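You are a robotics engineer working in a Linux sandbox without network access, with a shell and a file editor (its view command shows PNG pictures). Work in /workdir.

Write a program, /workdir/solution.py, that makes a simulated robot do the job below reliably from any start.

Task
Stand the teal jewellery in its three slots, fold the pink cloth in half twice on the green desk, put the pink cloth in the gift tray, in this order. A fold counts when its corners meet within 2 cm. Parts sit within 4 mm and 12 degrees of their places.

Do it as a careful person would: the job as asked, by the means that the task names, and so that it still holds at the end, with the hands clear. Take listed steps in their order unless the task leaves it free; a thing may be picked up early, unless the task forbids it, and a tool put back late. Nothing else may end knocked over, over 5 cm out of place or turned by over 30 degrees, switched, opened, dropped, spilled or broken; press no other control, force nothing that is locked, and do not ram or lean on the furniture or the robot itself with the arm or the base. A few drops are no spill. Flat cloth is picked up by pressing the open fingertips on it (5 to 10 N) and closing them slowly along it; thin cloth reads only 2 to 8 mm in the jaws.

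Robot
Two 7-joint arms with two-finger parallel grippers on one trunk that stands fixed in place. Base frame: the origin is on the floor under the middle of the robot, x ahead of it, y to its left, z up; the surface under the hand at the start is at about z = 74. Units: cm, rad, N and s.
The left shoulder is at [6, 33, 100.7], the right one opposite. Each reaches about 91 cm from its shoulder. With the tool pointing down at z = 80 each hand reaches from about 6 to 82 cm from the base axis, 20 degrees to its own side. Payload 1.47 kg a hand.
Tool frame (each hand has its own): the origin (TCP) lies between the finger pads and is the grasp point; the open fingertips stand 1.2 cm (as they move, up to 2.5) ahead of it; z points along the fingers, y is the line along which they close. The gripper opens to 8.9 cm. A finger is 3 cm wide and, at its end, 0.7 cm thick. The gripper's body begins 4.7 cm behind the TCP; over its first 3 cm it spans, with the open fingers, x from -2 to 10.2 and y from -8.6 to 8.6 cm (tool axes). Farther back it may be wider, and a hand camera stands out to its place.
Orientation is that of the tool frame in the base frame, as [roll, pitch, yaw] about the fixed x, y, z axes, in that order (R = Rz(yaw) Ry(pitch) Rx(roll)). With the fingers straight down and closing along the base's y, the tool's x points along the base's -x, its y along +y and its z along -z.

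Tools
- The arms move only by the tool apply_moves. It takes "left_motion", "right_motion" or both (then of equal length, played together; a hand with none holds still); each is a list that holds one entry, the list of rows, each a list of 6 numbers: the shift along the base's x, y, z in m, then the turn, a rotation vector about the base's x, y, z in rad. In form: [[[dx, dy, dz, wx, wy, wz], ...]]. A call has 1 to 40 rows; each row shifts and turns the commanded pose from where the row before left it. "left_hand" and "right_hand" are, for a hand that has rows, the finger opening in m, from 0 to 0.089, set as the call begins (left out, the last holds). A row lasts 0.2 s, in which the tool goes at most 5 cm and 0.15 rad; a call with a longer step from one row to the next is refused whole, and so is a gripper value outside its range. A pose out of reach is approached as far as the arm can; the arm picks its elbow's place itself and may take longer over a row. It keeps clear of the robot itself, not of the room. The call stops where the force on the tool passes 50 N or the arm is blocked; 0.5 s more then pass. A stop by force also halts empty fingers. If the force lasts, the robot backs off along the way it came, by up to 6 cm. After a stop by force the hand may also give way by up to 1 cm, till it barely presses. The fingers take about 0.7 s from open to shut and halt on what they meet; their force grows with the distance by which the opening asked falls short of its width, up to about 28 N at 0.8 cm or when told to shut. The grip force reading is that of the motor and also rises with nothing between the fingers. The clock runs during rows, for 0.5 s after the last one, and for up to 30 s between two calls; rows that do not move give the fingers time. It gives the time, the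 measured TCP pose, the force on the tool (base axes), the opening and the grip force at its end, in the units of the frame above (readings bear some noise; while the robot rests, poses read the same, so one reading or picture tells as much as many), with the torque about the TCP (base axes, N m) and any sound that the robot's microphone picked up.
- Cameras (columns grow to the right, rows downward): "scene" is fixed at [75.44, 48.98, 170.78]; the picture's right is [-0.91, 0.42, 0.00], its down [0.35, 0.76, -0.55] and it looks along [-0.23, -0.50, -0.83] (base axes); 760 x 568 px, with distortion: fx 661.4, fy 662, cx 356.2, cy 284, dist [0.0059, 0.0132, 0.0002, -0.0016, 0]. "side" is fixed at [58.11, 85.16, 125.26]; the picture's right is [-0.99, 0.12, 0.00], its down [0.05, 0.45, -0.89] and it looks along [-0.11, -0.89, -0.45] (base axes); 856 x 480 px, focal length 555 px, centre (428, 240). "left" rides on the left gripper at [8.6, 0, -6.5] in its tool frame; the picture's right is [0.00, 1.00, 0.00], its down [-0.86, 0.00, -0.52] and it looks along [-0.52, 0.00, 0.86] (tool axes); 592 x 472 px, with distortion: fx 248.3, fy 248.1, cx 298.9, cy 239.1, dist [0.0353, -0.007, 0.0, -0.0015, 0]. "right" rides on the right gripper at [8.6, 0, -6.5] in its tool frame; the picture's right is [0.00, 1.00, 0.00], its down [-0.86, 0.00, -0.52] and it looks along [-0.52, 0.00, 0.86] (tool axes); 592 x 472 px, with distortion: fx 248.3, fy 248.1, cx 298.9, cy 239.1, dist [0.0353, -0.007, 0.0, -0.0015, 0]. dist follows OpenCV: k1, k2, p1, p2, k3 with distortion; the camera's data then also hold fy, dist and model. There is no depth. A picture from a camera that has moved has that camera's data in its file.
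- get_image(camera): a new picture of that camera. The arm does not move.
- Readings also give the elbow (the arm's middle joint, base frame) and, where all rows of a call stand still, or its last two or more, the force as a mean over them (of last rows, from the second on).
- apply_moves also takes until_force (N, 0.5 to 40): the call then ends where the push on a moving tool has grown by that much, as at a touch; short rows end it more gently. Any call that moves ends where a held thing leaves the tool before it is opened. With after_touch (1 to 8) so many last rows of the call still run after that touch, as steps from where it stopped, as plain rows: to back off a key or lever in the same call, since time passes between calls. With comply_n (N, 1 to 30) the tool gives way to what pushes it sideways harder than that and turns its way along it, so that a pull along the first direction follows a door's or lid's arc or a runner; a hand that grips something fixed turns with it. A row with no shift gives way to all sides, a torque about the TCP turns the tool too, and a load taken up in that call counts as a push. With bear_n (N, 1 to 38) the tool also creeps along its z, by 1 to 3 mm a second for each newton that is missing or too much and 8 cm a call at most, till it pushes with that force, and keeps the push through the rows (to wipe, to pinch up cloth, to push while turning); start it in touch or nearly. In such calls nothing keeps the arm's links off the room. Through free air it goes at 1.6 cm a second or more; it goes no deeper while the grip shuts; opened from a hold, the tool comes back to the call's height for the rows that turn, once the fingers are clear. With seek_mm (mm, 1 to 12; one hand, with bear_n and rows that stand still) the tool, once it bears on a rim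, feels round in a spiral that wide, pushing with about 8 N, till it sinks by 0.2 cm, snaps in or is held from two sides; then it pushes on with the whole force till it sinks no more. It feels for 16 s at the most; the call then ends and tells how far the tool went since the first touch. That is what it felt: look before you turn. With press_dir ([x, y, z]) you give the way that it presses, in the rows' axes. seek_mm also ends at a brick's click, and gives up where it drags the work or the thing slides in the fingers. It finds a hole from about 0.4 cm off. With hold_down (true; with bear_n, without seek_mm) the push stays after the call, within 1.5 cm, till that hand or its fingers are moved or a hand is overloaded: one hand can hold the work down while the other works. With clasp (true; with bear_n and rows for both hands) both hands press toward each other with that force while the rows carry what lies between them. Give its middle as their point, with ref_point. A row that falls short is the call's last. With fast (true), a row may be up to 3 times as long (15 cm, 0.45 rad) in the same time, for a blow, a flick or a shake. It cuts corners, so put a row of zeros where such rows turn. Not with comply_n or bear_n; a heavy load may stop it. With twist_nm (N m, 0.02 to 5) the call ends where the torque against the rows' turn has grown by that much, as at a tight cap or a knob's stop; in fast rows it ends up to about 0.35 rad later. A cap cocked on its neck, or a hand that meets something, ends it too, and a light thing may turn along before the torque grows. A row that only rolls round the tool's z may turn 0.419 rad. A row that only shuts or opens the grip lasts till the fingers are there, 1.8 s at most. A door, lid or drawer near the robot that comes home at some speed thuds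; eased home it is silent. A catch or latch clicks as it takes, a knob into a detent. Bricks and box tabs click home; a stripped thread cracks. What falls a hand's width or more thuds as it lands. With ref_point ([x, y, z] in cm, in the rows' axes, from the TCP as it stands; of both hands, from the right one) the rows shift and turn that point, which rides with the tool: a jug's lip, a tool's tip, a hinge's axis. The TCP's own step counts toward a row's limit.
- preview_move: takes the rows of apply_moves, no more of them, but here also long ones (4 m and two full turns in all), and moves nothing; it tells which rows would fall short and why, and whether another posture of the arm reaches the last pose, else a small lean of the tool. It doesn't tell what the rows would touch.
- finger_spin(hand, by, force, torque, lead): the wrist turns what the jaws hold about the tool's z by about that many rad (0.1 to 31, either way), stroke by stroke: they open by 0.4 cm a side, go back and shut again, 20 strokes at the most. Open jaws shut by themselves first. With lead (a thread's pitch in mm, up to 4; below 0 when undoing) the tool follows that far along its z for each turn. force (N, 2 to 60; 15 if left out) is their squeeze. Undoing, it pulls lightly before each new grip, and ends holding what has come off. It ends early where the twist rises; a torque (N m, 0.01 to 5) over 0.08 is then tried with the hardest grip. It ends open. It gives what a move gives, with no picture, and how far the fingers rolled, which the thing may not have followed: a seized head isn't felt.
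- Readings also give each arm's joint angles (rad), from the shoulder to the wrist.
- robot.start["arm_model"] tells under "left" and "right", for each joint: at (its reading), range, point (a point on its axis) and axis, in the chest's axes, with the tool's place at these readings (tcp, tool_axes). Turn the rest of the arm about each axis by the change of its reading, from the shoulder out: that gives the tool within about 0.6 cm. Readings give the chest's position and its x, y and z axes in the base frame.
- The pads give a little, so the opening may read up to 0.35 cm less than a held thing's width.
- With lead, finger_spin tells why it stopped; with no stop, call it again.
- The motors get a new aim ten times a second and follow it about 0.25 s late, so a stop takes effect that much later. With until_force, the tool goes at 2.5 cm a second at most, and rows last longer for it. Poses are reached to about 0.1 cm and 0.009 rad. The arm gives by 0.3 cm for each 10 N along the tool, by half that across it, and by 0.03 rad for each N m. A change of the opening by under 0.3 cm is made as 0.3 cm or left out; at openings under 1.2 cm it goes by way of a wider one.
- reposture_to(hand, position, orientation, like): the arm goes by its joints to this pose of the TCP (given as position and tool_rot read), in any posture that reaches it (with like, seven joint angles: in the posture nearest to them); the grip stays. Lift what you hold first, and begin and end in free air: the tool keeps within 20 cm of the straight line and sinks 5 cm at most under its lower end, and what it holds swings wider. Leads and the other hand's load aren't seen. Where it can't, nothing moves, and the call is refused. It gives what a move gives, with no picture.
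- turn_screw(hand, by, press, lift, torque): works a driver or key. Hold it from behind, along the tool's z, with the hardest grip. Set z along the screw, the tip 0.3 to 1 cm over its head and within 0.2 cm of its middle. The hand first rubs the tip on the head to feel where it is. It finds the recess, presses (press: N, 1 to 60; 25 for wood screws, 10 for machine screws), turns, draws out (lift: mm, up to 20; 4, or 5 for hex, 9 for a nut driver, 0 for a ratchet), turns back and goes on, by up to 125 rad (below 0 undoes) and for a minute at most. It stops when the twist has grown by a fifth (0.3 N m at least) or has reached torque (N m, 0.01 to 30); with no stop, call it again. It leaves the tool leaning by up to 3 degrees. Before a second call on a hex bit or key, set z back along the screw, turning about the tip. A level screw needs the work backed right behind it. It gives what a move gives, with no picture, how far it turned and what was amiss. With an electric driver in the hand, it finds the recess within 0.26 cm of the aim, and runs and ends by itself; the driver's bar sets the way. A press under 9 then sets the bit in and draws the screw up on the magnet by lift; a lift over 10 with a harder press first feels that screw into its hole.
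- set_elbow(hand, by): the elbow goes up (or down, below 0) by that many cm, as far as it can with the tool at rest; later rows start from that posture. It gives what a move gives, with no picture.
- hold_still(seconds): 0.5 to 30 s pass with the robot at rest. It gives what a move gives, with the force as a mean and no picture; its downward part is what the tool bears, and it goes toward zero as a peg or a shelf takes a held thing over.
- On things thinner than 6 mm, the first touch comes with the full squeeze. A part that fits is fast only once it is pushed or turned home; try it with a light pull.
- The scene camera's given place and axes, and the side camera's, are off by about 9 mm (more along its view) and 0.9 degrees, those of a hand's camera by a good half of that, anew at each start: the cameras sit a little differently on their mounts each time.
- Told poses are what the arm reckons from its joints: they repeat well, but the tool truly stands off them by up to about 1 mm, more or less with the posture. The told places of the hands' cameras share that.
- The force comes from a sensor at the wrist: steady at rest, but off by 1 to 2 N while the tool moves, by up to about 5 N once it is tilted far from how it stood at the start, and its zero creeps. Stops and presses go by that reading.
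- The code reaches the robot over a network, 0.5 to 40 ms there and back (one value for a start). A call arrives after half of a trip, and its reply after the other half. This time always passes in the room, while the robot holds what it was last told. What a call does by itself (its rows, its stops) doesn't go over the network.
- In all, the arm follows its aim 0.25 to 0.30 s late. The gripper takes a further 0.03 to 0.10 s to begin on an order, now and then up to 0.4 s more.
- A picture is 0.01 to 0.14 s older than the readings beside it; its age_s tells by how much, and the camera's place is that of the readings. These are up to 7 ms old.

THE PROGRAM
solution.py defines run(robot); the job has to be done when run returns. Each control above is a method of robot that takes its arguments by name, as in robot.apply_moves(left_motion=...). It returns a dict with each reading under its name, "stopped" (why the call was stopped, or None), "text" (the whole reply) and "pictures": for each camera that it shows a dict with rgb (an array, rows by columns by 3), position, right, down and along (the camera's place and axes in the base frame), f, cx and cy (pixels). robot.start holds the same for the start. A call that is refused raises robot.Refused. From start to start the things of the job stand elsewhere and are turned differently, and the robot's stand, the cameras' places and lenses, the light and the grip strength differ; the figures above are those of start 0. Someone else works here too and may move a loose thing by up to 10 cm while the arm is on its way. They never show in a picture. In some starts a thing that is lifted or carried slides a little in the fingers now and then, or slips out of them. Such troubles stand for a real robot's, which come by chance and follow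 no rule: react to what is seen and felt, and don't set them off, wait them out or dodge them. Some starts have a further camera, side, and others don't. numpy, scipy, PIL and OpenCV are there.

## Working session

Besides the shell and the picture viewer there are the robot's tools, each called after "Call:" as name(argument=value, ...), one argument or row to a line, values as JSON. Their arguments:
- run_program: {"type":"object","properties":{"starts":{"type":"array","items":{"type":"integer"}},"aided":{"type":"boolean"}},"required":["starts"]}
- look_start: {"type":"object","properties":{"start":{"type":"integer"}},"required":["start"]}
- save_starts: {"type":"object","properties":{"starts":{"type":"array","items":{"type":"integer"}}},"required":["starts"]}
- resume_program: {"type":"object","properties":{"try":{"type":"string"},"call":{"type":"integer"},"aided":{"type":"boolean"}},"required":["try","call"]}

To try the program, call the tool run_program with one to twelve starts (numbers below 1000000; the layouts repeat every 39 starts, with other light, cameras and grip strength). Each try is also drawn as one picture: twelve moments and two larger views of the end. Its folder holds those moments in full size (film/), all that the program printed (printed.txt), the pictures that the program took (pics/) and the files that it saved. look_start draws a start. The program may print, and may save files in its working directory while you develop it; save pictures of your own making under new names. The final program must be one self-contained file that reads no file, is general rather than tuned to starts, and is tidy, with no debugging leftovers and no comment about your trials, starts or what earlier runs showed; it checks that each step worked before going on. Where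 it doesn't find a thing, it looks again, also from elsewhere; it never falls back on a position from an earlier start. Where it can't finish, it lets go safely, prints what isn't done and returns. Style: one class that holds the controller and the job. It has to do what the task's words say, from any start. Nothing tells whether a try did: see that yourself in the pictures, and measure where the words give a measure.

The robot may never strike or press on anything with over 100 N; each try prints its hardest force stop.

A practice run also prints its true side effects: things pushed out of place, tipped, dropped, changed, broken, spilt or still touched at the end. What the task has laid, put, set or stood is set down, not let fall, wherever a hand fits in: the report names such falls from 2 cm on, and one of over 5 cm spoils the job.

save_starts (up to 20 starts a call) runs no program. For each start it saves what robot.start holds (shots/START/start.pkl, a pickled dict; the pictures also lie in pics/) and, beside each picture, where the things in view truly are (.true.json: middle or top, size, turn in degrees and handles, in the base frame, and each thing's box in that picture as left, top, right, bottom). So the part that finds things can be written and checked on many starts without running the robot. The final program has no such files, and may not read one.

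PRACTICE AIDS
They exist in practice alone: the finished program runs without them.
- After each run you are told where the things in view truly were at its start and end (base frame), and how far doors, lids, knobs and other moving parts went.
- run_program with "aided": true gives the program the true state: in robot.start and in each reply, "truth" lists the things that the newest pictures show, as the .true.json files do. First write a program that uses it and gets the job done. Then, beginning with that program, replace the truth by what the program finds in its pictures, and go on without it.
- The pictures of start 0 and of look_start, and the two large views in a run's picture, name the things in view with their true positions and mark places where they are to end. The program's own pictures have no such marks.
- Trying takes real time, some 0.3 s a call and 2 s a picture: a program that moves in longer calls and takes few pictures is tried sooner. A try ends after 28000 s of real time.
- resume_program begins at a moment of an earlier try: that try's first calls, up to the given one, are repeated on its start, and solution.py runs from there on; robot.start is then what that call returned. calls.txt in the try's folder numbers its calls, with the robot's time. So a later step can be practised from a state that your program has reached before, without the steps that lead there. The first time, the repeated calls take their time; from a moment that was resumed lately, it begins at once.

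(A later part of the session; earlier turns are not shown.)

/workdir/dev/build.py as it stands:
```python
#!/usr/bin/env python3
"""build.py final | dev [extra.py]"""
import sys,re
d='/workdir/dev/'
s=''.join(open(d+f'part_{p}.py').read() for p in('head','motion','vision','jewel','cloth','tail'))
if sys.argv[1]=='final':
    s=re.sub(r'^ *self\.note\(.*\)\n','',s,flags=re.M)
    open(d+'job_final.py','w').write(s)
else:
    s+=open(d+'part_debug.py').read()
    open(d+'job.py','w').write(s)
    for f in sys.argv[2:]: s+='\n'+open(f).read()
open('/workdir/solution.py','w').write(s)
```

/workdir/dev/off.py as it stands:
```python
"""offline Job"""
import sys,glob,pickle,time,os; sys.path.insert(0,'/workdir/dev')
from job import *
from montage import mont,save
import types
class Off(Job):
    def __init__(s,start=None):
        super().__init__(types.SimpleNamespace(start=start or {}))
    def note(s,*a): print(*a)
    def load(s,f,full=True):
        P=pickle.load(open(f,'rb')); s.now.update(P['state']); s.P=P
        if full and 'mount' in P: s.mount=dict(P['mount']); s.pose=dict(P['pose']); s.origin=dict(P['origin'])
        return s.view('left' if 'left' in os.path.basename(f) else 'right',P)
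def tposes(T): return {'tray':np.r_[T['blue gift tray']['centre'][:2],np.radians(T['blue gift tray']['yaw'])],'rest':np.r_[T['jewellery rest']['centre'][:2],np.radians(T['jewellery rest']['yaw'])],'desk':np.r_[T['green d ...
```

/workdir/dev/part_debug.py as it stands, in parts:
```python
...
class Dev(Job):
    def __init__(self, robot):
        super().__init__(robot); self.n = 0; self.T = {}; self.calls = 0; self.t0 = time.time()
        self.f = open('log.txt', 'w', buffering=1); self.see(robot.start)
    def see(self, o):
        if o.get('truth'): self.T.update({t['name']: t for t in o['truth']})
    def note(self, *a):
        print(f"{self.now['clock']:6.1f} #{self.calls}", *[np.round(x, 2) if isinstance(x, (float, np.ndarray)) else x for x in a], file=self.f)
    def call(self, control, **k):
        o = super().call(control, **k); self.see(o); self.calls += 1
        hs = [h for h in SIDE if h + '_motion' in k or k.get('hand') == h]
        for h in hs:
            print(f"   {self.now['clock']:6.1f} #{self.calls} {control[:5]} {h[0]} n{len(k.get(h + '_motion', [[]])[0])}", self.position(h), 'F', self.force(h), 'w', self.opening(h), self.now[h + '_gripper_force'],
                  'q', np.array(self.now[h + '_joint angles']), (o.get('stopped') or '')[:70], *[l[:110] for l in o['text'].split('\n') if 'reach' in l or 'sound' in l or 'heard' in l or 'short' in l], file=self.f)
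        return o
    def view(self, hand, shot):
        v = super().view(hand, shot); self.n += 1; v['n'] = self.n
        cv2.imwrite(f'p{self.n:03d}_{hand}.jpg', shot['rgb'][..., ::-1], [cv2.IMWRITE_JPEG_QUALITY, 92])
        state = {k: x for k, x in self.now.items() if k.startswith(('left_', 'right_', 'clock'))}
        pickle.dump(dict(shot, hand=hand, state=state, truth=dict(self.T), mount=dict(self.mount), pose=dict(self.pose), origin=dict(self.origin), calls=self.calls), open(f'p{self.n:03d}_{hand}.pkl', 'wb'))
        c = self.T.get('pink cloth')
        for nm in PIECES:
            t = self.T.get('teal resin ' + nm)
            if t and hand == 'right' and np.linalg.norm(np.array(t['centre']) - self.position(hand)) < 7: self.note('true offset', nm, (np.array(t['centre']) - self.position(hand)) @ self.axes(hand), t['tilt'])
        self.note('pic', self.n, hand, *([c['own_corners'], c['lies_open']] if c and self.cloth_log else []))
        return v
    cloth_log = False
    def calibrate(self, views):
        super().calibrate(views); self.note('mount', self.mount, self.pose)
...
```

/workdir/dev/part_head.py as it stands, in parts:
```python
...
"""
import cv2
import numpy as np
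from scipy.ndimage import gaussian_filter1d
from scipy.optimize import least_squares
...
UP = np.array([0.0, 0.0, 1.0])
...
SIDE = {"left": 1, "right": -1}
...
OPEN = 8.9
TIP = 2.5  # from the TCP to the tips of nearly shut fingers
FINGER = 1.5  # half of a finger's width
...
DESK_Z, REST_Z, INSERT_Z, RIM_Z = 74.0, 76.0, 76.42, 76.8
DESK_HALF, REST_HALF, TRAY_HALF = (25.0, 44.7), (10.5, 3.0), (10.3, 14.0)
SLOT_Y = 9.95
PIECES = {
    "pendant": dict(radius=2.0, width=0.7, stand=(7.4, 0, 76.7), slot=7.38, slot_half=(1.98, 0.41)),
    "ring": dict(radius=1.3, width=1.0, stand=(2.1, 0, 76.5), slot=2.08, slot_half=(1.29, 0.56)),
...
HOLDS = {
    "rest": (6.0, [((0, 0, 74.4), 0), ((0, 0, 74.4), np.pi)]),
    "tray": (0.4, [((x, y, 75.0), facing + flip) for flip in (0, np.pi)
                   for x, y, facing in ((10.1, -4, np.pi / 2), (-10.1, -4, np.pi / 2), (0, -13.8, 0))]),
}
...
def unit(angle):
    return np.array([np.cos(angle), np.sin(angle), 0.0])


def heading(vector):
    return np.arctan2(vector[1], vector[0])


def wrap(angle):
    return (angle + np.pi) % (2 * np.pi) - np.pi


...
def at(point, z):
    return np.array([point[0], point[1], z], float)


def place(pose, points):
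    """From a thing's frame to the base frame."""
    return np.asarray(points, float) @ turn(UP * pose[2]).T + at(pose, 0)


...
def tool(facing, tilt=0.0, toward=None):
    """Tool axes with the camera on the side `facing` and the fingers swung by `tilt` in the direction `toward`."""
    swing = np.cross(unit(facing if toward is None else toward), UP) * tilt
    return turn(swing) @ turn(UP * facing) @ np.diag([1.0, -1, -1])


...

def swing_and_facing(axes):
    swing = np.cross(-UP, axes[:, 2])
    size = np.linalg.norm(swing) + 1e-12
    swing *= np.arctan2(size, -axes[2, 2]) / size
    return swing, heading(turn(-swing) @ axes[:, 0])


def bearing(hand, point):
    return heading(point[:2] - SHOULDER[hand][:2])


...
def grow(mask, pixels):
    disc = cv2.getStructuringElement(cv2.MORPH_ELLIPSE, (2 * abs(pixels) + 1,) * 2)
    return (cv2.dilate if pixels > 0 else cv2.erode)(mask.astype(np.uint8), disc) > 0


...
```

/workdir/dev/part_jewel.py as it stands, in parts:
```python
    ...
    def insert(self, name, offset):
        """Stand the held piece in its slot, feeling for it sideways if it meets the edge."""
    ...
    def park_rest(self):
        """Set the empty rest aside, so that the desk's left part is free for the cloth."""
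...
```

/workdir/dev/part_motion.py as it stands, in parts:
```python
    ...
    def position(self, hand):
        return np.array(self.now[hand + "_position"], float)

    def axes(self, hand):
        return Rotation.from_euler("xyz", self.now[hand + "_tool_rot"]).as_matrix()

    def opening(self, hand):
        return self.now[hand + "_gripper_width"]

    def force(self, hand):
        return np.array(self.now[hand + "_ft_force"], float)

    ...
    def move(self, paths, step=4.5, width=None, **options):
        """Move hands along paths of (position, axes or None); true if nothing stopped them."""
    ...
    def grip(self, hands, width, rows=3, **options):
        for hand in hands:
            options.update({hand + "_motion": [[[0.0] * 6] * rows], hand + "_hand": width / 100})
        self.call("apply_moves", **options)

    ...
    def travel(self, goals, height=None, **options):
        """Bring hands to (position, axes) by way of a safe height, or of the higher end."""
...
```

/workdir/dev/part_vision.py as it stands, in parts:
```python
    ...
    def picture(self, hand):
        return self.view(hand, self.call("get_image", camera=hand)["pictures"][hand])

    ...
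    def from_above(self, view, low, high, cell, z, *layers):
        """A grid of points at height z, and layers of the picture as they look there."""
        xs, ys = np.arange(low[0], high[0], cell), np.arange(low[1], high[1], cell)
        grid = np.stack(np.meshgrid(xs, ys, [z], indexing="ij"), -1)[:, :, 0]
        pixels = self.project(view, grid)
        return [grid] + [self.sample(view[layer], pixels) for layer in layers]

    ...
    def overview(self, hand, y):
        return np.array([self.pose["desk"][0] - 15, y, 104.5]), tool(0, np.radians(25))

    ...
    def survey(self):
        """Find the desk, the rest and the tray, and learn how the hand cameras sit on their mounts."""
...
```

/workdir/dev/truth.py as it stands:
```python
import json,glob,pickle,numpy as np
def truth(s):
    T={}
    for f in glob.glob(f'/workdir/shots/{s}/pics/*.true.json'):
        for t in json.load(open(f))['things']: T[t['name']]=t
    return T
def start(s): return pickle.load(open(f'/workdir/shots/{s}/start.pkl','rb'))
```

View /workdir/view/a.png

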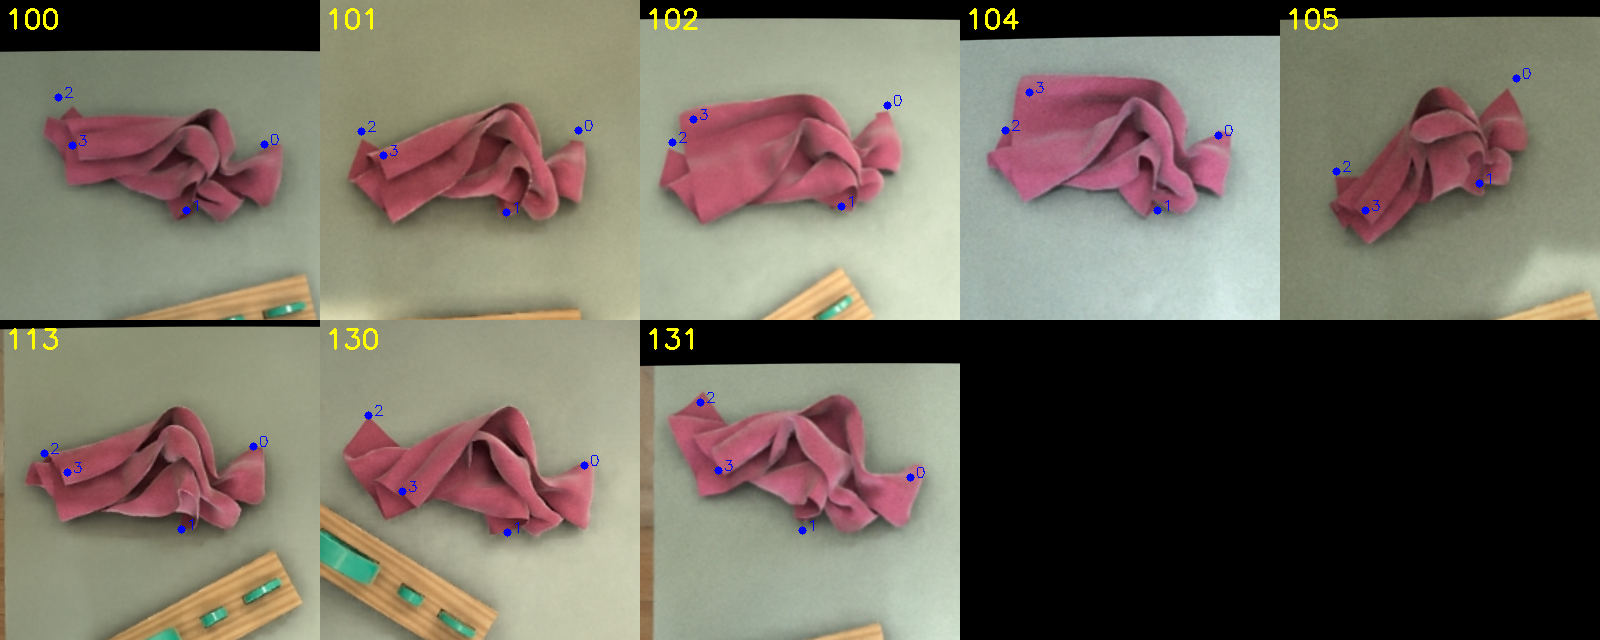

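```bash
cd /workdir; ls runs/014_start0 runs/019_start0 | head -60; tail -30 runs/014_start0/printed.txt | cut -c1-220; python3 - <<'E'
import sys; sys.path.insert(0,'dev')
from truth import *
for s in range(39):
    T=truth(s); d=T['green desk']['top']; t=T['blue gift tray']; c=T['pink cloth']
    print(s,'front',round(d[0]-25,1),'left',round(d[1]+44.7,1),'tray',t['centre'][:2],t['yaw'],'c0',c['own_corners'][0][:2],'c2',c['own_corners'][2][:2],c['lies_open'])
E
```

```text
runs/014_start0:
calls.txt
film
film.png
p01_left.pkl
p01_left.png
pics
printed.txt
solution.py

runs/019_start0:
calls.txt
film
film.png
p01_scene.pkl
p01_scene.png
p02_left.pkl
p02_left.png
p03_right.pkl
p03_right.png
p04_side.pkl
p04_side.png
p05_side.pkl
p05_side.png
p06_side.pkl
p06_side.png
p07_side.pkl
p07_side.png
p08_left.pkl
p08_left.png
p09_side.pkl
p09_side.png
p10_side.pkl
p10_side.png
p11_left.pkl
p11_left.png
pics
printed.txt
solution.py
 219.4 go right [ 39.93 -45.08  99.99] F [-0.6, -1.0, 0.6] w 8.89 0.1 q [-0.04 -0.41 -0.26  2.33 -0.11  1.21 -0.25]  []
 224.7 go left [47.99 11.88 76.56] F [0.5, -0.1, 0.0] w 8.48 0.2 q [ 0.69  0.36 -0.21  2.24  0.14  0.55 -1.11]  []
 226.5 grip left [47.97 11.89 76.53] F [0.7, 0.0, -0.1] w 6.01 27.7 q [ 0.68  0.36 -0.21  2.24  0.14  0.56 -1.11]  []
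 230.8 go left [ 45.5  -20.    76.57] F [0.3, -0.9, -0.7] w 6.01 27.6 q [ 0.98  0.9  -0.08  1.3   0.08  0.95 -0.68]  []
 232.4 grip left [ 45.49 -19.97  76.54] F [0.1, -0.3, -0.1] w 8.48 0.1 q [ 0.98  0.9  -0.08  1.3   0.08  0.95 -0.68]  []
 233.8 go left [ 45.49 -19.97  91.78] F [0.2, -0.3, -0.9] w 8.45 0.1 q [ 0.97  0.73 -0.07  1.13  0.05  1.28 -0.66]  []
 236.9 go left [ 50.06  15.01 100.18] F [0.5, -0.3, 0.4] w 8.48 0.0 q [ 0.82  0.   -0.43  1.94  0.01  1.2   0.38]  []
 239.3 go left [54.81 14.89 99.92] F [-0.5, -0.2, -1.0] w 8.89 0.1 q [ 0.76 -0.14 -0.35  2.27 -0.48  0.57  0.76]  []
   pic 1 left [[54.8, 0.6, 74.1], [83.0, 1.2, 74.1], [83.5, 28.6, 74.3], [55.4, 29.0, 75.3]] 0.95
0 front 39.9 left 38.5 tray [65.7, -37.5] -33.0 c0 [70.0, 11.8] c2 [74.2, 33.5] 0.25
1 front 39.9 left 33.5 tray [66.0, -23.7] -151.0 c0 [69.6, 4.0] c2 [71.7, 24.5] 0.18
2 front 34.9 left 38.5 tray [57.7, -38.3] 175.0 c0 [71.2, -0.1] c2 [68.1, 24.8] 0.22
3 front 29.9 left 33.5 tray [50.3, -32.3] -14.0 c0 [67.9, 5.0] c2 [59.4, 23.1] 0.27
4 front 29.9 left 28.5 tray [55.5, -31.8] 21.0 c0 [64.1, -5.5] c2 [54.0, 12.6] 0.2
5 front 39.9 left 23.5 tray [66.2, -60.1] 92.0 c0 [71.6, -5.4] c2 [75.2, 13.6] 0.19
6 front 39.9 left 38.5 tray [68.4, -20.3] 155.0 c0 [75.1, 4.3] c2 [78.5, 27.0] 0.26
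7 front 34.9 left 38.5 tray [58.6, -27.6] 28.0 c0 [64.9, 10.0] c2 [69.5, 28.0] 0.18
8 front 34.9 left 38.5 tray [60.4, -35.5] -46.0 c0 [72.2, 6.8] c2 [73.6, 27.8] 0.27
9 front 49.9 left 43.5 tray [73.8, -28.4] 50.0 c0 [83.7, 7.4] c2 [75.2, 26.1] 0.24
10 front 34.9 left 23.5 tray [53.7, -29.6] -178.0 c0 [63.0, -3.6] c2 [61.1, 19.8] 0.26
11 front 24.9 left 38.5 tray [52.9, -24.8] -137.0 c0 [62.9, 4.3] c2 [58.7, 21.4] 0.18
12 front 34.9 left 38.5 tray [63.0, -35.0] 7.0 c0 [59.9, 5.1] c2 [66.0, 26.7] 0.28
13 front 49.9 left 38.5 tray [65.6, -38.8] 0.0 c0 [75.5, 2.4] c2 [80.5, 24.0] 0.23
14 front 39.9 left 33.5 tray [68.5, -22.3] -48.0 c0 [72.8, 7.4] c2 [80.2, 28.4] 0.23
15 front 29.9 left 38.5 tray [57.6, -24.9] -89.0 c0 [57.8, 10.5] c2 [64.8, 32.0] 0.21
16 front 29.9 left 33.5 tray [56.1, -21.0] 147.0 c0 [55.4, 4.5] c2 [55.8, 26.1] 0.22
17 front 34.9 left 38.5 tray [57.3, -35.6] 78.0 c0 [73.0, 8.0] c2 [62.8, 29.6] 0.24
18 front 39.9 left 38.5 tray [63.5, -18.6] -112.0 c0 [77.4, 7.6] c2 [73.4, 28.1] 0.26
19 front 34.9 left 28.5 tray [60.0, -41.0] -141.0 c0 [66.3, -8.5] c2 [71.8, 9.8] 0.2
20 front 34.9 left 38.5 tray [55.1, -28.1] 153.0 c0 [65.4, 11.7] c2 [61.1, 31.3] 0.23
21 front 34.9 left 38.5 tray [55.6, -29.7] 59.0 c0 [61.9, 13.3] c2 [65.5, 33.9] 0.22
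22 front 49.9 left 33.5 tray [72.6, -28.4] 76.0 c0 [83.1, 3.3] c2 [87.8, 23.8] 0.22
23 front 34.9 left 38.5 tray [60.0, -20.7] 90.0 c0 [65.6, 4.1] c2 [65.5, 25.7] 0.22
24 front 34.9 left 28.5 tray [60.5, -39.6] 18.0 c0 [70.2, -6.1] c2 [66.4, 15.5] 0.27
25 front 29.9 left 23.5 tray [54.5, -44.8] 107.0 c0 [66.0, -10.8] c2 [56.6, 12.2] 0.3
26 front 29.9 left 38.5 tray [49.5, -17.7] -14.0 c0 [64.3, 10.0] c2 [64.8, 31.2] 0.27
27 front 24.9 left 38.5 tray [44.6, -28.1] -8.0 c0 [62.9, 13.9] c2 [53.7, 31.8] 0.2
28 front 34.9 left 28.5 tray [60.8, -22.6] -87.0 c0 [70.9, 2.9] c2 [66.2, 25.7] 0.23
29 front 34.9 left 38.5 tray [59.0, -27.1] -165.0 c0 [66.2, 4.8] c2 [66.2, 23.8] 0.22
30 front 29.9 left 38.5 tray [50.4, -29.4] -149.0 c0 [59.7, 11.8] c2 [55.6, 32.0] 0.27
31 front 34.9 left 33.5 tray [56.5, -36.9] -7.0 c0 [62.5, 1.9] c2 [65.6, 21.6] 0.25
32 front 39.9 left 33.5 tray [67.2, -30.1] 136.0 c0 [74.0, -3.7] c2 [71.7, 17.6] 0.23
33 front 34.9 left 38.5 tray [59.2, -22.8] -121.0 c0 [74.7, 10.1] c2 [66.0, 33.4] 0.3
34 front 39.9 left 28.5 tray [60.5, -36.4] -45.0 c0 [66.5, -3.9] c2 [73.3, 14.3] 0.2
35 front 44.9 left 38.5 tray [71.8, -16.5] 21.0 c0 [76.3, 13.1] c2 [75.6, 34.0] 0.22
36 front 39.9 left 38.5 tray [65.5, -24.6] 135.0 c0 [72.4, 14.1] c2 [68.7, 35.4] 0.23
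37 front 39.9 left 33.5 tray [61.4, -23.9] -18.0 c0 [72.9, 1.9] c2 [79.1, 23.2] 0.26
38 front 24.9 left 28.5 tray [49.5, -44.7] 74.0 c0 [62.4, -6.9] c2 [52.9, 17.6] 0.24
```

```bash
cd /workdir; for r in 013 014 019 020 021; do echo "== $r"; cat runs/${r}_start0/solution.py | cut -c1-260; done
```

```text
== 013
import sys; sys.path.insert(0,'/workdir/dev')
from lib import *
def run(robot):
    j=J(robot)
    T=lambda a,t:tool(rad(a),rad(t),rad(a))
    def P(x,z,t): return ([x,26.2,z],T(0,t)),([x,3.8,z],T(0,t))
    def path(L,**k):
        Q=[P(*a) for a in L]; j.go(left=[q[0] for q in Q],right=[q[1] for q in Q],**k)
    path([(60,114,15),(53.5,114,15),(53.5,106,15)],v=2); j.wait(1); j.pic('side')
    path([(60,100,25),(77,81,35),(81,77.2,40)],v=1.5); j.pic('side')
    j.grip(['left','right'],3)
    path([(76,88,35),(65,95,25)],v=2)
    j.both_look(np.array([68,15]))
== 014
import sys; sys.path.insert(0,'/workdir/dev')
from lib import *
def run(robot):
    j=J(robot); j.go(right=([40,-45,100],None))
    R=tool(rad(-85))
    j.go(left=[([47.9,12,92],R),([47.9,12,76.4],R)],w=8.5)
    j.grip('left',4)
    j.go(left=[([47.9,12,78],R),([45.5,-20,78],tool(rad(-90))),([45.5,-20,76.5],None)],v=2)
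    j.grip('left',8.5)
    j.go(left=([45.5,-20,92],None))
    j.go(left=([50,15,100],tool(0)))
    j.look()
== 019
import sys; sys.path.insert(0,'/workdir/dev')
from lib import *
def run(robot):
    j=J(robot); j.pic('scene'); C=j.corners(); print(C)
    j.repost('left',[55,30,95],tool(rad(90)))
    j.repost('right',[55,-10,95],tool(rad(-90)))
    g={'right':(C[0]+C[1])[:2]/2+[0,2.0],'left':(C[2]+C[3])[:2]/2-[0,2.0]}
    ph={'left':rad(90),'right':rad(-90)}; tl=rad(-20)
    for h in g: j.press_pinch(h,g[h],ph[h],4,7,tl)
    j.pic('left'); j.pic('right')
    def mv(pts,**k): j.go(**{h:[j.tipat([x,g[h][1]],ph[h],tl,z) for x,z in pts] for h in g},**k)
    mv([(67,91)],v=2); j.pic('side')
    mv([(38,91),(38,77)],v=3); j.pic('side')
    mv([(48,76)],v=1.5); j.pic('side')
    mv([(58,75.5),(60,74.6)],v=1.5); j.pic('side'); j.pic('left')
    j.grip(['left','right'],2.5,n=3); j.pic('side')
    mv([(64,74.8),(65,85)],v=1.5)
    j.pic('side')
    j.both_look(np.array([54,15]))
== 020
import sys; sys.path.insert(0,'/workdir/dev')
from lib import *
def run(robot):
    j=J(robot); j.pic('left'); C=j.corners(); print(C)
    j.go(left=([45,38,100],tool(0)))
    h='right'
    xy=np.array([54.5,14.4])
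    j.press_pinch(h,xy,0,4,14,0,mid=0.6,hi=10)
    j.pic('side'); j.pic(h)
    j.go(right=j.tipat(xy,0,0,91),v=2); j.pic('side'); j.pic(h)
    def mv(pts,**k): j.go(**{h:[j.tipat([x,14],rad(-90),0,z) for x,z in pts]},**k)
    mv([(45,91)],v=2); j.pic('side')
    mv([(38,91),(38,77)],v=3); j.pic('side')
    mv([(48,76)],v=1.5); j.pic('side')
    mv([(56,75.5),(58,74.9)],v=1.5); j.pic('side'); j.pic(h)
    j.grip(h,2.5,n=3); j.pic('side')
    mv([(62,75),(63,85)],v=1.5)
    j.pic('side')
    j.both_look(np.array([52,15]))
== 021
import sys; sys.path.insert(0,'/workdir/dev')
from lib import *
def run(robot):
    j=J(robot); j.pic('left'); C=j.corners(); print(C); j.quiet=True
    c,R=j.tipat(C[3][:2]+[0.5,-0.6],rad(45),0)
    j.go(left=[(c+[0,0,6],R),(c+[0,0,1.5],R)],w=0.0)
    j.go(left=(c-[0,0,1],R),v=0.5,until_force=8); j.wait(0.5); j.pic('left')
    j.go(left=(c+[0,0,6],R)); j.pic('left')
    j.go(left=([45,42,105],tool(0)))
    h='right'
    xy=np.array([54.5,14.4])
    j.press_pinch(h,xy,0,4,14,0,mid=0.6,hi=10)
    def mv(pts,**k): j.go(**{h:[j.tipat([53,y],0,0,z) for y,z in pts]},**k)
    mv([(15,82),(19,89.5)],v=2); j.pic('side'); j.pic('left')
    mv([(19,88.5),(10,85),(0,76),(-1.5,75)],v=1.5); j.pic('side')
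    j.grip(h,2.5,n=3); j.pic('side')
    mv([(-5,75.1),(-5,88)],v=1.5)
    j.pic('side')
    j.look(np.array([53,5]),h)
    print('CALLS')
    C=j.corners(); yc=C[:,1].mean()-14.2
    j.press_pinch(h,[53.3,yc+1.2],0,4,14,0,mid=0.6,hi=6); j.pic('side'); j.pic(h)
    mv([(yc+4,82),(yc+7,92)],v=2); j.pic('side'); j.pic('left')
    t=j.T['gift tray']; c=np.array(t['top']); a=rad(t['yaw']); ph=a+np.pi/2
    def mv(pts,**k): j.go(**{h:[j.tipat(c+U(a)*x,ph,0,z) for x,z in pts]},**k)
    mv([(-14,92),(-14,88.2)],v=2.5); j.pic('side')
    mv([(-8,87),(-3,83)],v=1.5); j.pic('side')
    mv([(2,78),(5,75.5)],v=1.5); j.pic('side'); j.pic(h)
    j.grip(h,1.5,n=3); j.pic('side')
    mv([(7.2,75.5),(7.2,85)],v=1.0); j.pic('side')
    j.look(c,h)
```

```bash
cd /workdir; python3 - <<'E'
import re
p='dev/part_head.py'; s=open(p).read()
s=s.replace('''SLOT_Y = 9.95
''','''SLOT_Y = 9.95
CLOTH = 28.3  # the side of the square cloth
''')
s=s.replace('''def swing_and_facing(axes):''','''def tips_on(point, axes):
    """The tool pose that has the lowest edge of the shut fingertips at a point."""
    return point - axes @ [np.clip(-7.5 * axes[2, 0], -FINGER, FINGER), 0, TIP], axes


def swing_and_facing(axes):''')
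open(p,'w').write(s)
E
cat > dev/part_cloth.py <<'E'

    # -------------------------------------------------------- seeing the cloth

    def bench(self):
        """The middle of the front edge of the desk's free part."""
        desk = self.pose["desk"]
        taken = max(place(self.pose[name], np.array([(-x, y, 0), (x, y, 0), (x, -y, 0), (-x, -y, 0)]))[:, 1].max()
                    for name, (x, y) in (("tray", TRAY_HALF), ("rest", REST_HALF)))
        return np.array([desk[0] - DESK_HALF[0], min(max(taken + 22, 0), desk[1] + DESK_HALF[1] - 17), DESK_Z])

    def cloth_outline(self, views, z=DESK_Z + 0.2):
        """The outline of the cloth as all the views show it, as evenly spaced points going anticlockwise, or None."""
        desk, cell = self.pose["desk"], 0.125
        low, high = desk[:2] - DESK_HALF - 4, desk[:2] + DESK_HALF + 4
        pink, other = False, False
        for view in views:
            _, here, free = self.from_above(view, low, high, cell, z, "pink", "free")
            pink, other = pink | here & free, other | ~here & free
        contours = cv2.findContours(grow(grow(pink & ~other, 3), -3).astype(np.uint8), cv2.RETR_EXTERNAL,
                                    cv2.CHAIN_APPROX_NONE)[0]
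        contour = max(contours, key=cv2.contourArea, default=None)
        if contour is None or cv2.contourArea(contour) * cell ** 2 < 30:
            return None
        points = gaussian_filter1d(low + contour[:, 0, ::-1] * cell, 1.5, axis=0, mode="wrap")
        way = np.r_[0, np.cumsum(np.linalg.norm(np.diff(points, axis=0), axis=1))]
        even = np.arange(0, way[-1], 0.2)
        return np.c_[np.interp(even, way, points[:, 0]), np.interp(even, way, points[:, 1]), np.full(len(even), z)]

    def look_at_cloth(self):
        bench = self.bench()
        for aside in (14, 24):
            self.travel({hand: self.overview(hand, bench[1] + aside * SIDE[hand]) for hand in SIDE}, width=OPEN)
            outline = self.cloth_outline([self.picture(hand) for hand in SIDE])
            if outline is not None:
                return outline
        raise RuntimeError("the cloth was not found")

    @staticmethod
    def area(outline):
        return cv2.contourArea(np.float32(outline[:, :2]))

    @staticmethod
    def tips(outline):
        """The points at which an outline juts out, each with its angle and the direction inward."""
        before, after = np.roll(outline, 14, 0) - outline, np.roll(outline, -14, 0) - outline
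        angles = (heading(before.T) - heading(after.T)) % (2 * np.pi)
        sharpest = angles == minimum_filter1d(angles, 21, mode="wrap")
        return [dict(point=outline[i], angle=angles[i], inward=unit(heading(after[i]) + angles[i] / 2))
                for i in np.flatnonzero(sharpest & (angles < 2.4))]

    # -------------------------------------------------------- holding the cloth

    def leaning(self, hand, point, facing, toward=None, tilts=range(0, 51, 5)):
        """The most upright tool pose that brings the shut fingertips to a point, and what it spares."""
        poses = (tips_on(point, tool(facing, tilt, toward)) for tilt in np.radians(tilts))
        return max(((pose, min(self.spare(hand, *pose, 4), 2)) for pose in poses), key=lambda option: option[1])

    def has_cloth(self, *hands):
        return all(0.06 < self.opening(hand) < 2 for hand in hands)

    def pinch(self, poses, opening, push):
        """Press the open fingertips on the cloth and shut them along it; true if all hands hold it then."""
        self.travel({hand: (p + 6 * UP, axes) for hand, (p, axes) in poses.items()}, width=opening)
        self.move({hand: [(p + 1.2 * UP, axes)] for hand, (p, axes) in poses.items()}, step=2.5)
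        self.move({hand: [(p + 0.2 * UP, axes)] for hand, (p, axes) in poses.items()}, step=0.5, until_force=3)
        pressing = dict(bear_n=push, press_dir=[0, 0, -1])
        self.grip(poses, opening, **pressing)
        self.grip(poses, 0.6, rows=2, **pressing)
        for _ in range(2):
            loose = [hand for hand in poses if self.now[hand + "_gripper_force"] < 15 and self.opening(hand) > 0.06]
            if loose:
                self.grip(loose, 0)
        return self.has_cloth(*poses)

    def let_go(self, hands, away):
        """Open the fingers and draw them off the cloth."""
        self.grip(hands, 2.5)
        self.move({hand: [(self.position(hand) + away + 0.3 * UP, None), (self.position(hand) + 1.2 * away + 9 * UP, None)]
                   for hand in hands}, step=2)

    def carry(self, path, grips, **options):
        """Move the hands' middle through points, each hand at its (offset, facing); true if they keep the cloth."""
        self.move({hand: [self.leaning(hand, point + offset, facing, bearing(hand, point + offset))[0] for point in path]
                   for hand, (offset, facing) in grips.items()}, **options)
        return self.has_cloth(*grips)

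    # ------------------------------------------------------ spreading the cloth

    def plan_pinch(self, hand, point, facing):
        """A tool pose that pinches a point, facing as nearly as it can as wished, or None."""
        for aside in np.radians([0, 20, -20, 40, -40, 60, -60]):
            pose, spare = self.leaning(hand, at(point, DESK_Z), facing + aside, tilts=range(0, 36, 5))
            if spare > 1:
                return pose
        return None

    def plan_pair(self, first, second):
        """Tool poses by which the two hands pinch two points, or None."""
        for left, right in sorted([(first, second), (second, first)], key=lambda pair: pair[1][1] - pair[0][1]):
            facing = wrap(heading(left - right) - np.pi / 2)
            poses = {"left": self.plan_pinch("left", left, facing), "right": self.plan_pinch("right", right, facing)}
            if abs(facing) < 1.8 and None not in poses.values() and np.linalg.norm(left - right) > 16.5:
                return poses
        return None

    def spread_by_two(self, poses, middle):
        """Lift the cloth at two points, pull it taut between them and lay it out by drawing it over the desk."""
        if not self.pinch(poses, 3.2, 7):
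            return self.let_go(SIDE, 0 * UP)
        tips = {hand: p + TIP * axes[:, 2] for hand, (p, axes) in poses.items()}
        line, between = tips["left"] - tips["right"], (tips["left"] + tips["right"]) / 2
        turned = heading(line) - np.pi / 2
        facings = {hand: swing_and_facing(axes)[1] - turned for hand, (_, axes) in poses.items()}
        way = -np.sign((middle - between) @ unit(turned))

        def grips(span):
            return {hand: (SIDE[hand] * span / 2 * unit(np.pi / 2), facings[hand]) for hand in SIDE}

        bench, span = self.bench(), np.linalg.norm(line)
        near = max(bench[0] + 3, 33)
        far = min(bench[0] + 39, 83)
        start, end = (at((x, bench[1]), DESK_Z) for x in ((near, far) if way > 0 else (far, near + 1)))
        self.move({hand: [(self.position(hand) + 12 * UP, None)] for hand in SIDE}, step=3)
        high = at((np.clip(start[0], bench[0] + 10, bench[0] + 25), bench[1]), DESK_Z + 31)
        if self.carry([high], grips(span - 2), step=3) and self.carry([high], grips(span), step=1):
            self.move({hand: [(self.position(hand) + grips(38 - span)[hand][0], None)] for hand in SIDE},
                      step=0.25, until_force=3)
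            span = (self.position("left") + TIP * self.axes("left")[:, 2]
                    - self.position("right") - TIP * self.axes("right")[:, 2])[1] - 1.0
            self.note("span", span, way, self.force("left"), self.force("right"))
            self.peek()
            path = [start + 29 * UP, start + (end - start) * 0.25 + 23 * UP, start + (end - start) * 0.85 + 2.5 * UP,
                    end + 0.5 * UP]
            if self.carry(path[:1], grips(span), step=2.5):
                self.carry(path[1:], grips(span), step=2)
        self.let_go(SIDE, 2 * way * unit(0))
        return [end + grips(span)[hand][0] for hand in SIDE]

    def choose_pair(self, outline, held):
        """The tool poses for the two tips that are most likely the ends of one hem."""
        options = []
        for first, second in combinations(self.tips(outline), 2):
            length = np.linalg.norm(first["point"] - second["point"])
            line = np.linspace(first["point"], second["point"], 20)
            on_outline = np.mean(np.linalg.norm(line[:, None] - outline, axis=2).min(1) < 1)
            score = on_outline - abs(length - CLOTH) / 6
            score -= sum(abs(tip["angle"] - 1.65) for tip in (first, second)) / 1.5
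            if held and all(min(np.linalg.norm(tip["point"] - p) for p in held) < 6 for tip in (first, second)):
                score -= 2
            options.append((score, first, second))
        for score, *pair in sorted(options, key=lambda option: -option[0]):
            poses = self.plan_pair(*(tip["point"] + 3 * tip["inward"] for tip in pair))
            if poses:
                self.note("pair", score, *(np.r_[tip["point"][:2], tip["angle"]] for tip in pair))
                return poses
        return None
E
sed -i 's/^import cv2$/from itertools import combinations\n\nimport cv2/; s/^from scipy.ndimage import gaussian_filter1d/from scipy.ndimage import gaussian_filter1d, minimum_filter1d/' dev/part_head.py
python3 - <<'E'
p='/workdir/dev/part_debug.py'; s=open(p).read()
s=s.replace('''    cloth_log = False
''','''    cloth_log = False; k = 0; peeks = False
    def peek(self):
        if not self.peeks: return
        cam = 'side' if 'side' in self.robot.start['pictures'] else 'scene'
        self.k += 1; cv2.imwrite(f'c{self.k:02d}_{cam}.jpg', self.call('get_image', camera=cam)['pictures'][cam]['rgb'][..., ::-1])
    def corners(self): return np.array(self.T['pink cloth']['own_corners']) if 'pink cloth' in self.T else np.zeros((0, 3))
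    top = None
    def px(self, p): return int((self.top_c[1] + 25 - p[1]) * 8), int((self.top_c[0] + 25 - p[0]) * 8)
    def save_top(self): cv2.imwrite(self.top_f, self.top[..., ::-1])
    def cloth_outline(self, views, *a, **k):
        o = super().cloth_outline(views, *a, **k)
        c = self.top_c = np.array([self.pose['desk'][0], self.bench()[1] if o is None else o[:, 1].mean()])
        im = self.top = np.ascontiguousarray(self.from_above(views[0], c - 25, c + 25, 0.125, 74.2, 'rgb')[1][::-1, ::-1].clip(0, 255).astype(np.uint8))
        if o is not None:
            for p in o[::4]: cv2.circle(im, self.px(p), 0, (255, 255, 255), -1)
            for t in self.tips(o): cv2.circle(im, self.px(t['point']), 3, (255, 255, 0), 1)
            cv2.putText(im, f"{self.area(o) / CLOTH ** 2:.2f}", (330, 22), 0, 0.7, (255, 255, 255), 2)
        for i, q in enumerate(self.corners()): cv2.circle(im, self.px(q), 2, (0, 0, 255), -1); cv2.putText(im, str(i), self.px(q), 0, 0.6, (0, 0, 255), 2)
        self.k += 1; self.top_f = f'c{self.k:02d}_top.jpg'; self.save_top()
        pickle.dump(dict(outline=o, corners=self.corners(), pose=dict(self.pose), pics=[v['n'] for v in views], calls=self.calls), open(self.top_f[:-3] + 'pkl', 'wb'))
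        self.note('TOP', self.k, None if o is None else self.area(o) / CLOTH ** 2, self.corners().round(1).tolist())
        return o
    def pinch(self, poses, opening, *a, **k):
        if self.top is not None:
            for h, (p, R) in poses.items():
                for sd in (-1, 1): cv2.line(self.top, *[self.px(p + R @ [x, sd * opening / 2, TIP]) for x in (-1.5, 1.5)], (0, 255, 0) if h == 'left' else (0, 255, 255), 2)
            self.save_top()
        r = super().pinch(poses, opening, *a, **k); self.note('PINCH', r, *[self.opening(h) for h in poses]); return r
    def quick_start(self):
        HOLDS['rest'] = (6.0, [((4, 0, 74.4), 0), ((7, 0, 74.4), np.pi)])
        self.survey(); self.park_rest(); self.note('bench', self.bench())
''')
open(p,'w').write(s)
E
cat > dev/x1.py <<'E'
def MAIN(j):
    j.peeks=True; j.quick_start(); held=None
    for it in range(4):
        o=j.look_at_cloth()
        if j.area(o)>0.96*CLOTH**2 or it==3: break
        poses=j.choose_pair(o,held)
        if poses is None: print('no pair'); break
        held=j.spread_by_two(poses,o.mean(0))
    print(it,round(j.area(o)/CLOTH**2,2))
E
python3 dev/build.py dev dev/x1.py; cat > dev/t9.py <<'E'
from off import *
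j=Off()
for d in sorted(glob.glob('runs/024_start*')):
    fs=sorted(glob.glob(d+'/p*.pkl'))
    j.load(fs[-1]); M,P=j.mount,j.pose
    vs=[j.load(f,False) for f in fs[4:6]]
    t=time.time(); o=j.cloth_outline(vs); 
    print(d,j.area(o)/800,len(j.tips(o)),j.P['truth']['pink cloth']['own_corners'][0]); p=j.choose_pair(o,None); print(p and [x[0] for x in p.values()],time.time()-t)
E
python3 dev/t9.py
```

```text
runs/024_start100 0.21660409395496913 7 [83.1, 3.3, 74.1]
pair -0.41519578932396667 [77.56  3.29  1.63] [85.36 26.84  1.62]
[array([85.02, 23.83, 76.9 ]), array([79.77,  5.01, 76.91])] 0.14535808563232422
runs/024_start101 0.20277144044692363 7 [65.6, 4.0, 74.1]
pair -0.7000809452822772 [59.7   3.63  1.81] [61.55 26.89  2.05]
[array([62.3 , 23.99, 76.5 ]), array([61.67,  5.89, 76.5 ])] 0.08220338821411133
runs/024_start102 0.26932438530906866 6 [70.2, -6.0, 74.1]
pair -0.649230759684338 [64.55 -8.41  1.7 ] [58.64 11.77  1.96]
[array([61.59, 11.21, 76.5 ]), array([66.08, -5.83, 76.5 ])] 0.08234119415283203
runs/024_start104 0.2888005799258485 7 [64.3, 10.0, 74.1]
pair -0.7729148481061384 [58.08 10.14  1.72] [61.15 33.19  1.85]
[array([61.71, 30.25, 76.5 ]), array([60.73, 12.13, 76.55])] 0.0784139633178711
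runs/024_start105 0.19928610105641156 7 [62.9, 13.9, 74.1]
pair -1.0577404049550176 [46.91 28.15  1.96] [62.46 14.03  1.38]
[array([49.91, 28.15, 76.5 ]), array([59.85, 14.76, 76.55])] 0.08958220481872559
runs/024_start113 0.22361401157549607 7 [76.3, 13.0, 74.1]
pair -0.7337189348976467 [71.03 11.62  1.85] [73.19 35.96  1.41]
[array([73.41, 32.97, 76.5 ]), array([72.3 , 14.17, 76.91])] 0.08652734756469727
runs/024_start130 0.2211990825302297 7 [75.5, 2.4, 74.1]
pair -0.4194221017775385 [69.78  2.09  1.69] [80.22 24.04  1.54]
[array([77.64, 23.77, 76.55]), array([72.07,  4.26, 76.9 ])] 0.10404229164123535
runs/024_start131 0.24539712665136676 8 [72.8, 7.4, 74.1]
pair -0.4290505925389687 [67.2   8.07  1.53] [77.45 31.73  1.84]
[array([77.34, 28.58, 76.69]), array([69.53,  9.77, 76.91])] 0.10005021095275879
```

Call:
run_program(
  starts=[101,104,113,100],
  aided=true,
)

```text
start 101: the program ran to its end; ended at 127 s after 82 calls; force stops 1, the hardest at 50 N; side effects: none; picture: runs/025_start101/film.png
truly, at the start (base frame, cm): blue gift tray middle [60.0, -20.8, 75.4], turned 90.0 degrees; teal resin bangle middle [43.8, 19.0, 78.2], turned 95.0 degrees; teal resin ring middle [44.4, 11.6, 76.5], turned 95.0 degrees; teal resin pendant middle [44.8, 6.3, 76.7], turned 95.0 degrees; pink cloth middle [62.6, 13.8, 75.7], its own corners [[65.6, 4.0, 74.1], [57.4, 11.2, 74.2], [65.5, 25.7, 74.1], [63.1, 23.5, 76.5]], 22% lying open; green desk top [59.9, -6.2, 74.0], turned -90.0 degrees; gift tray top [63.7, -20.7, 74.4], turned 90.0 degrees; jewellery rest middle [44.2, 13.7, 75.0], turned -85.0 degrees
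truly, at the end (base frame, cm): blue gift tray middle [60.2, -21.3, 75.4], turned 90.0 degrees; teal resin bangle middle [43.8, 19.0, 78.2], turned 95.0 degrees; teal resin ring middle [44.4, 11.6, 76.5], turned 95.0 degrees; teal resin pendant middle [44.8, 6.3, 76.7], turned 95.0 degrees; pink cloth middle [62.6, 13.8, 75.7], its own corners [[65.6, 4.0, 74.1], [57.4, 11.2, 74.2], [65.5, 25.7, 74.1], [63.1, 23.5, 76.5]], 22% lying open; green desk top [59.9, -6.2, 74.0], turned -90.0 degrees; gift tray top [63.9, -21.3, 74.4], turned 90.0 degrees; jewellery rest middle [44.2, 13.7, 75.0], turned -85.0 degrees
); self.note('bench', self.bench())
                   ~~~~~~~~~~~~~~^^
  File "solution.py", line 958, in park_rest
    return self.relocate("rest", goal, self.lift_between(rest, goal))
           ~~~~~~~~~~~~~^^^^^^^^^^^^^^^^^^^^^^^^^^^^^^^^^^^^^^^^^^^^^
  File "solution.py", line 930, in relocate
    raise RuntimeError(f"the {name} could not be moved")
RuntimeError: the rest could not be moved

start 104: the program ran to its end; ended at 170 s after 106 calls; force stops 1, the hardest at 50 N; side effects: none; picture: runs/025_start104/film.png
truly, at the start (base frame, cm): blue gift tray middle [49.5, -17.7, 75.4], turned -14.0 degrees; teal resin bangle middle [37.5, 26.7, 78.2], turned 100.0 degrees; teal resin ring middle [38.8, 19.4, 76.5], turned 100.0 degrees; teal resin pendant middle [39.7, 14.2, 76.7], turned 100.0 degrees; pink cloth middle [61.8, 19.8, 75.6], its own corners [[64.3, 10.0, 74.1], [56.7, 16.1, 74.1], [64.7, 31.3, 74.1], [68.5, 28.9, 74.1]], 27% lying open; green desk top [54.9, -6.2, 74.0], turned -90.0 degrees; gift tray top [48.6, -21.3, 74.4], turned -14.0 degrees; jewellery rest middle [38.4, 21.5, 75.0], turned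 -80.0 degrees
truly, at the end (base frame, cm): blue gift tray middle [49.5, -17.7, 75.4], turned -14.0 degrees; teal resin bangle middle [67.9, -18.7, 78.2], turned 70.0 degrees; teal resin ring middle [65.2, -25.9, 76.5], turned 70.0 degrees; teal resin pendant middle [63.4, -30.9, 76.7], turned 70.0 degrees; pink cloth middle [41.5, 20.4, 74.3], its own corners [[39.7, 7.8, 74.2], [56.7, 12.2, 74.1], [46.6, 38.5, 74.1], [43.6, 29.7, 74.2]], 65% lying open; green desk top [54.9, -6.2, 74.0], turned -90.0 degrees; gift tray top [48.6, -21.3, 74.4], turned -14.0 degrees
truly, parts that move: door lever turns from 0 (shut) to 40 (open) degrees: -0 at the start, -0 to -0 on the way, -0 at the end
3 0.69

start 113: the program ran to its end; ended at 81 s after 43 calls; force stops 0; side effects: none; picture: runs/025_start113/film.png
truly, at the start (base frame, cm): blue gift tray middle [71.8, -16.5, 75.4], turned 21.0 degrees; teal resin bangle middle [55.2, 23.2, 78.2], turned 118.0 degrees; teal resin ring middle [58.7, 16.7, 76.5], turned 118.0 degrees; teal resin pendant middle [61.2, 12.0, 76.7], turned 118.0 degrees; pink cloth middle [72.9, 22.3, 75.9], its own corners [[76.3, 13.0, 74.1], [68.0, 20.2, 74.1], [75.6, 33.9, 74.1], [73.7, 31.6, 77.1]], 22% lying open; green desk top [69.9, -6.2, 74.0], turned -90.0 degrees; gift tray top [73.1, -20.0, 74.4], turned 21.0 degrees; jewellery rest middle [57.7, 18.6, 75.0], turned -62.0 degrees
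truly, at the end (base frame, cm): blue gift tray middle [71.8, -16.5, 75.4], turned 21.0 degrees; teal resin bangle middle [51.2, -17.7, 78.2], turned 118.0 degrees; teal resin ring middle [54.9, -24.6, 76.5], turned 118.0 degrees; teal resin pendant middle [57.4, -29.5, 76.7], turned 118.0 degrees; pink cloth middle [53.5, 10.8, 76.5], its own corners [[62.2, 8.8, 74.1], [52.0, 4.2, 74.1], [53.4, 15.0, 74.1], [55.0, 10.4, 74.0]], 20% lying open; green desk top [69.9, -6.2, 74.0], turned -90.0 degrees; gift tray top [73.1, -20.0, 74.4], turned 21.0 degrees; jewellery rest middle [53.9, -22.9, 75.0], turned -62.0 degrees
truly, parts that move: door lever turns from 0 (shut) to 40 (open) degrees: -0 at the start, -0 to -0 on the way, -0 at the end
no pair
1 0.22

start 100: the program ran to its end; ended at 106 s after 73 calls; force stops 0; side effects: none; picture: runs/025_start100/film.png
truly, at the start (base frame, cm): blue gift tray middle [72.6, -28.4, 75.4], turned 76.0 degrees; teal resin bangle middle [63.0, 14.6, 78.2], turned 104.0 degrees; teal resin ring middle [64.8, 7.4, 76.5], turned 104.0 degrees; teal resin pendant middle [66.0, 2.2, 76.7], turned 104.0 degrees; pink cloth middle [81.5, 13.7, 75.7], its own corners [[83.1, 3.3, 74.1], [76.5, 11.1, 74.1], [87.8, 23.8, 74.1], [83.0, 22.5, 77.2]], 22% lying open; green desk top [74.9, -11.2, 74.0], turned -90.0 degrees; gift tray top [76.2, -29.3, 74.4], turned 76.0 degrees; jewellery rest middle [64.2, 9.5, 75.0], turned -76.0 degrees
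truly, at the end (base frame, cm): blue gift tray middle [72.6, -28.4, 75.4], turned 76.0 degrees; teal resin bangle middle [63.0, 14.6, 78.2], turned 104.0 degrees; teal resin ring middle [64.8, 7.4, 76.5], turned 104.0 degrees; teal resin pendant middle [66.0, 2.2, 76.7], turned 104.0 degrees; pink cloth middle [81.5, 13.7, 75.7], its own corners [[83.1, 3.3, 74.1], [76.5, 11.1, 74.1], [87.8, 23.8, 74.1], [83.0, 22.5, 77.2]], 22% lying open; green desk top [74.9, -11.2, 74.0], turned -90.0 degrees; gift tray top [76.2, -29.3, 74.4], turned 76.0 degrees; jewellery rest middle [64.2, 9.5, 75.0], turned -76.0 degrees
); self.note('bench', self.bench())
                   ~~~~~~~~~~~~~~^^
  File "solution.py", line 958, in park_rest
    return self.relocate("rest", goal, self.lift_between(rest, goal))
           ~~~~~~~~~~~~~^^^^^^^^^^^^^^^^^^^^^^^^^^^^^^^^^^^^^^^^^^^^^
  File "solution.py", line 930, in relocate
    raise RuntimeError(f"the {name} could not be moved")
RuntimeError: the rest could not be moved
```

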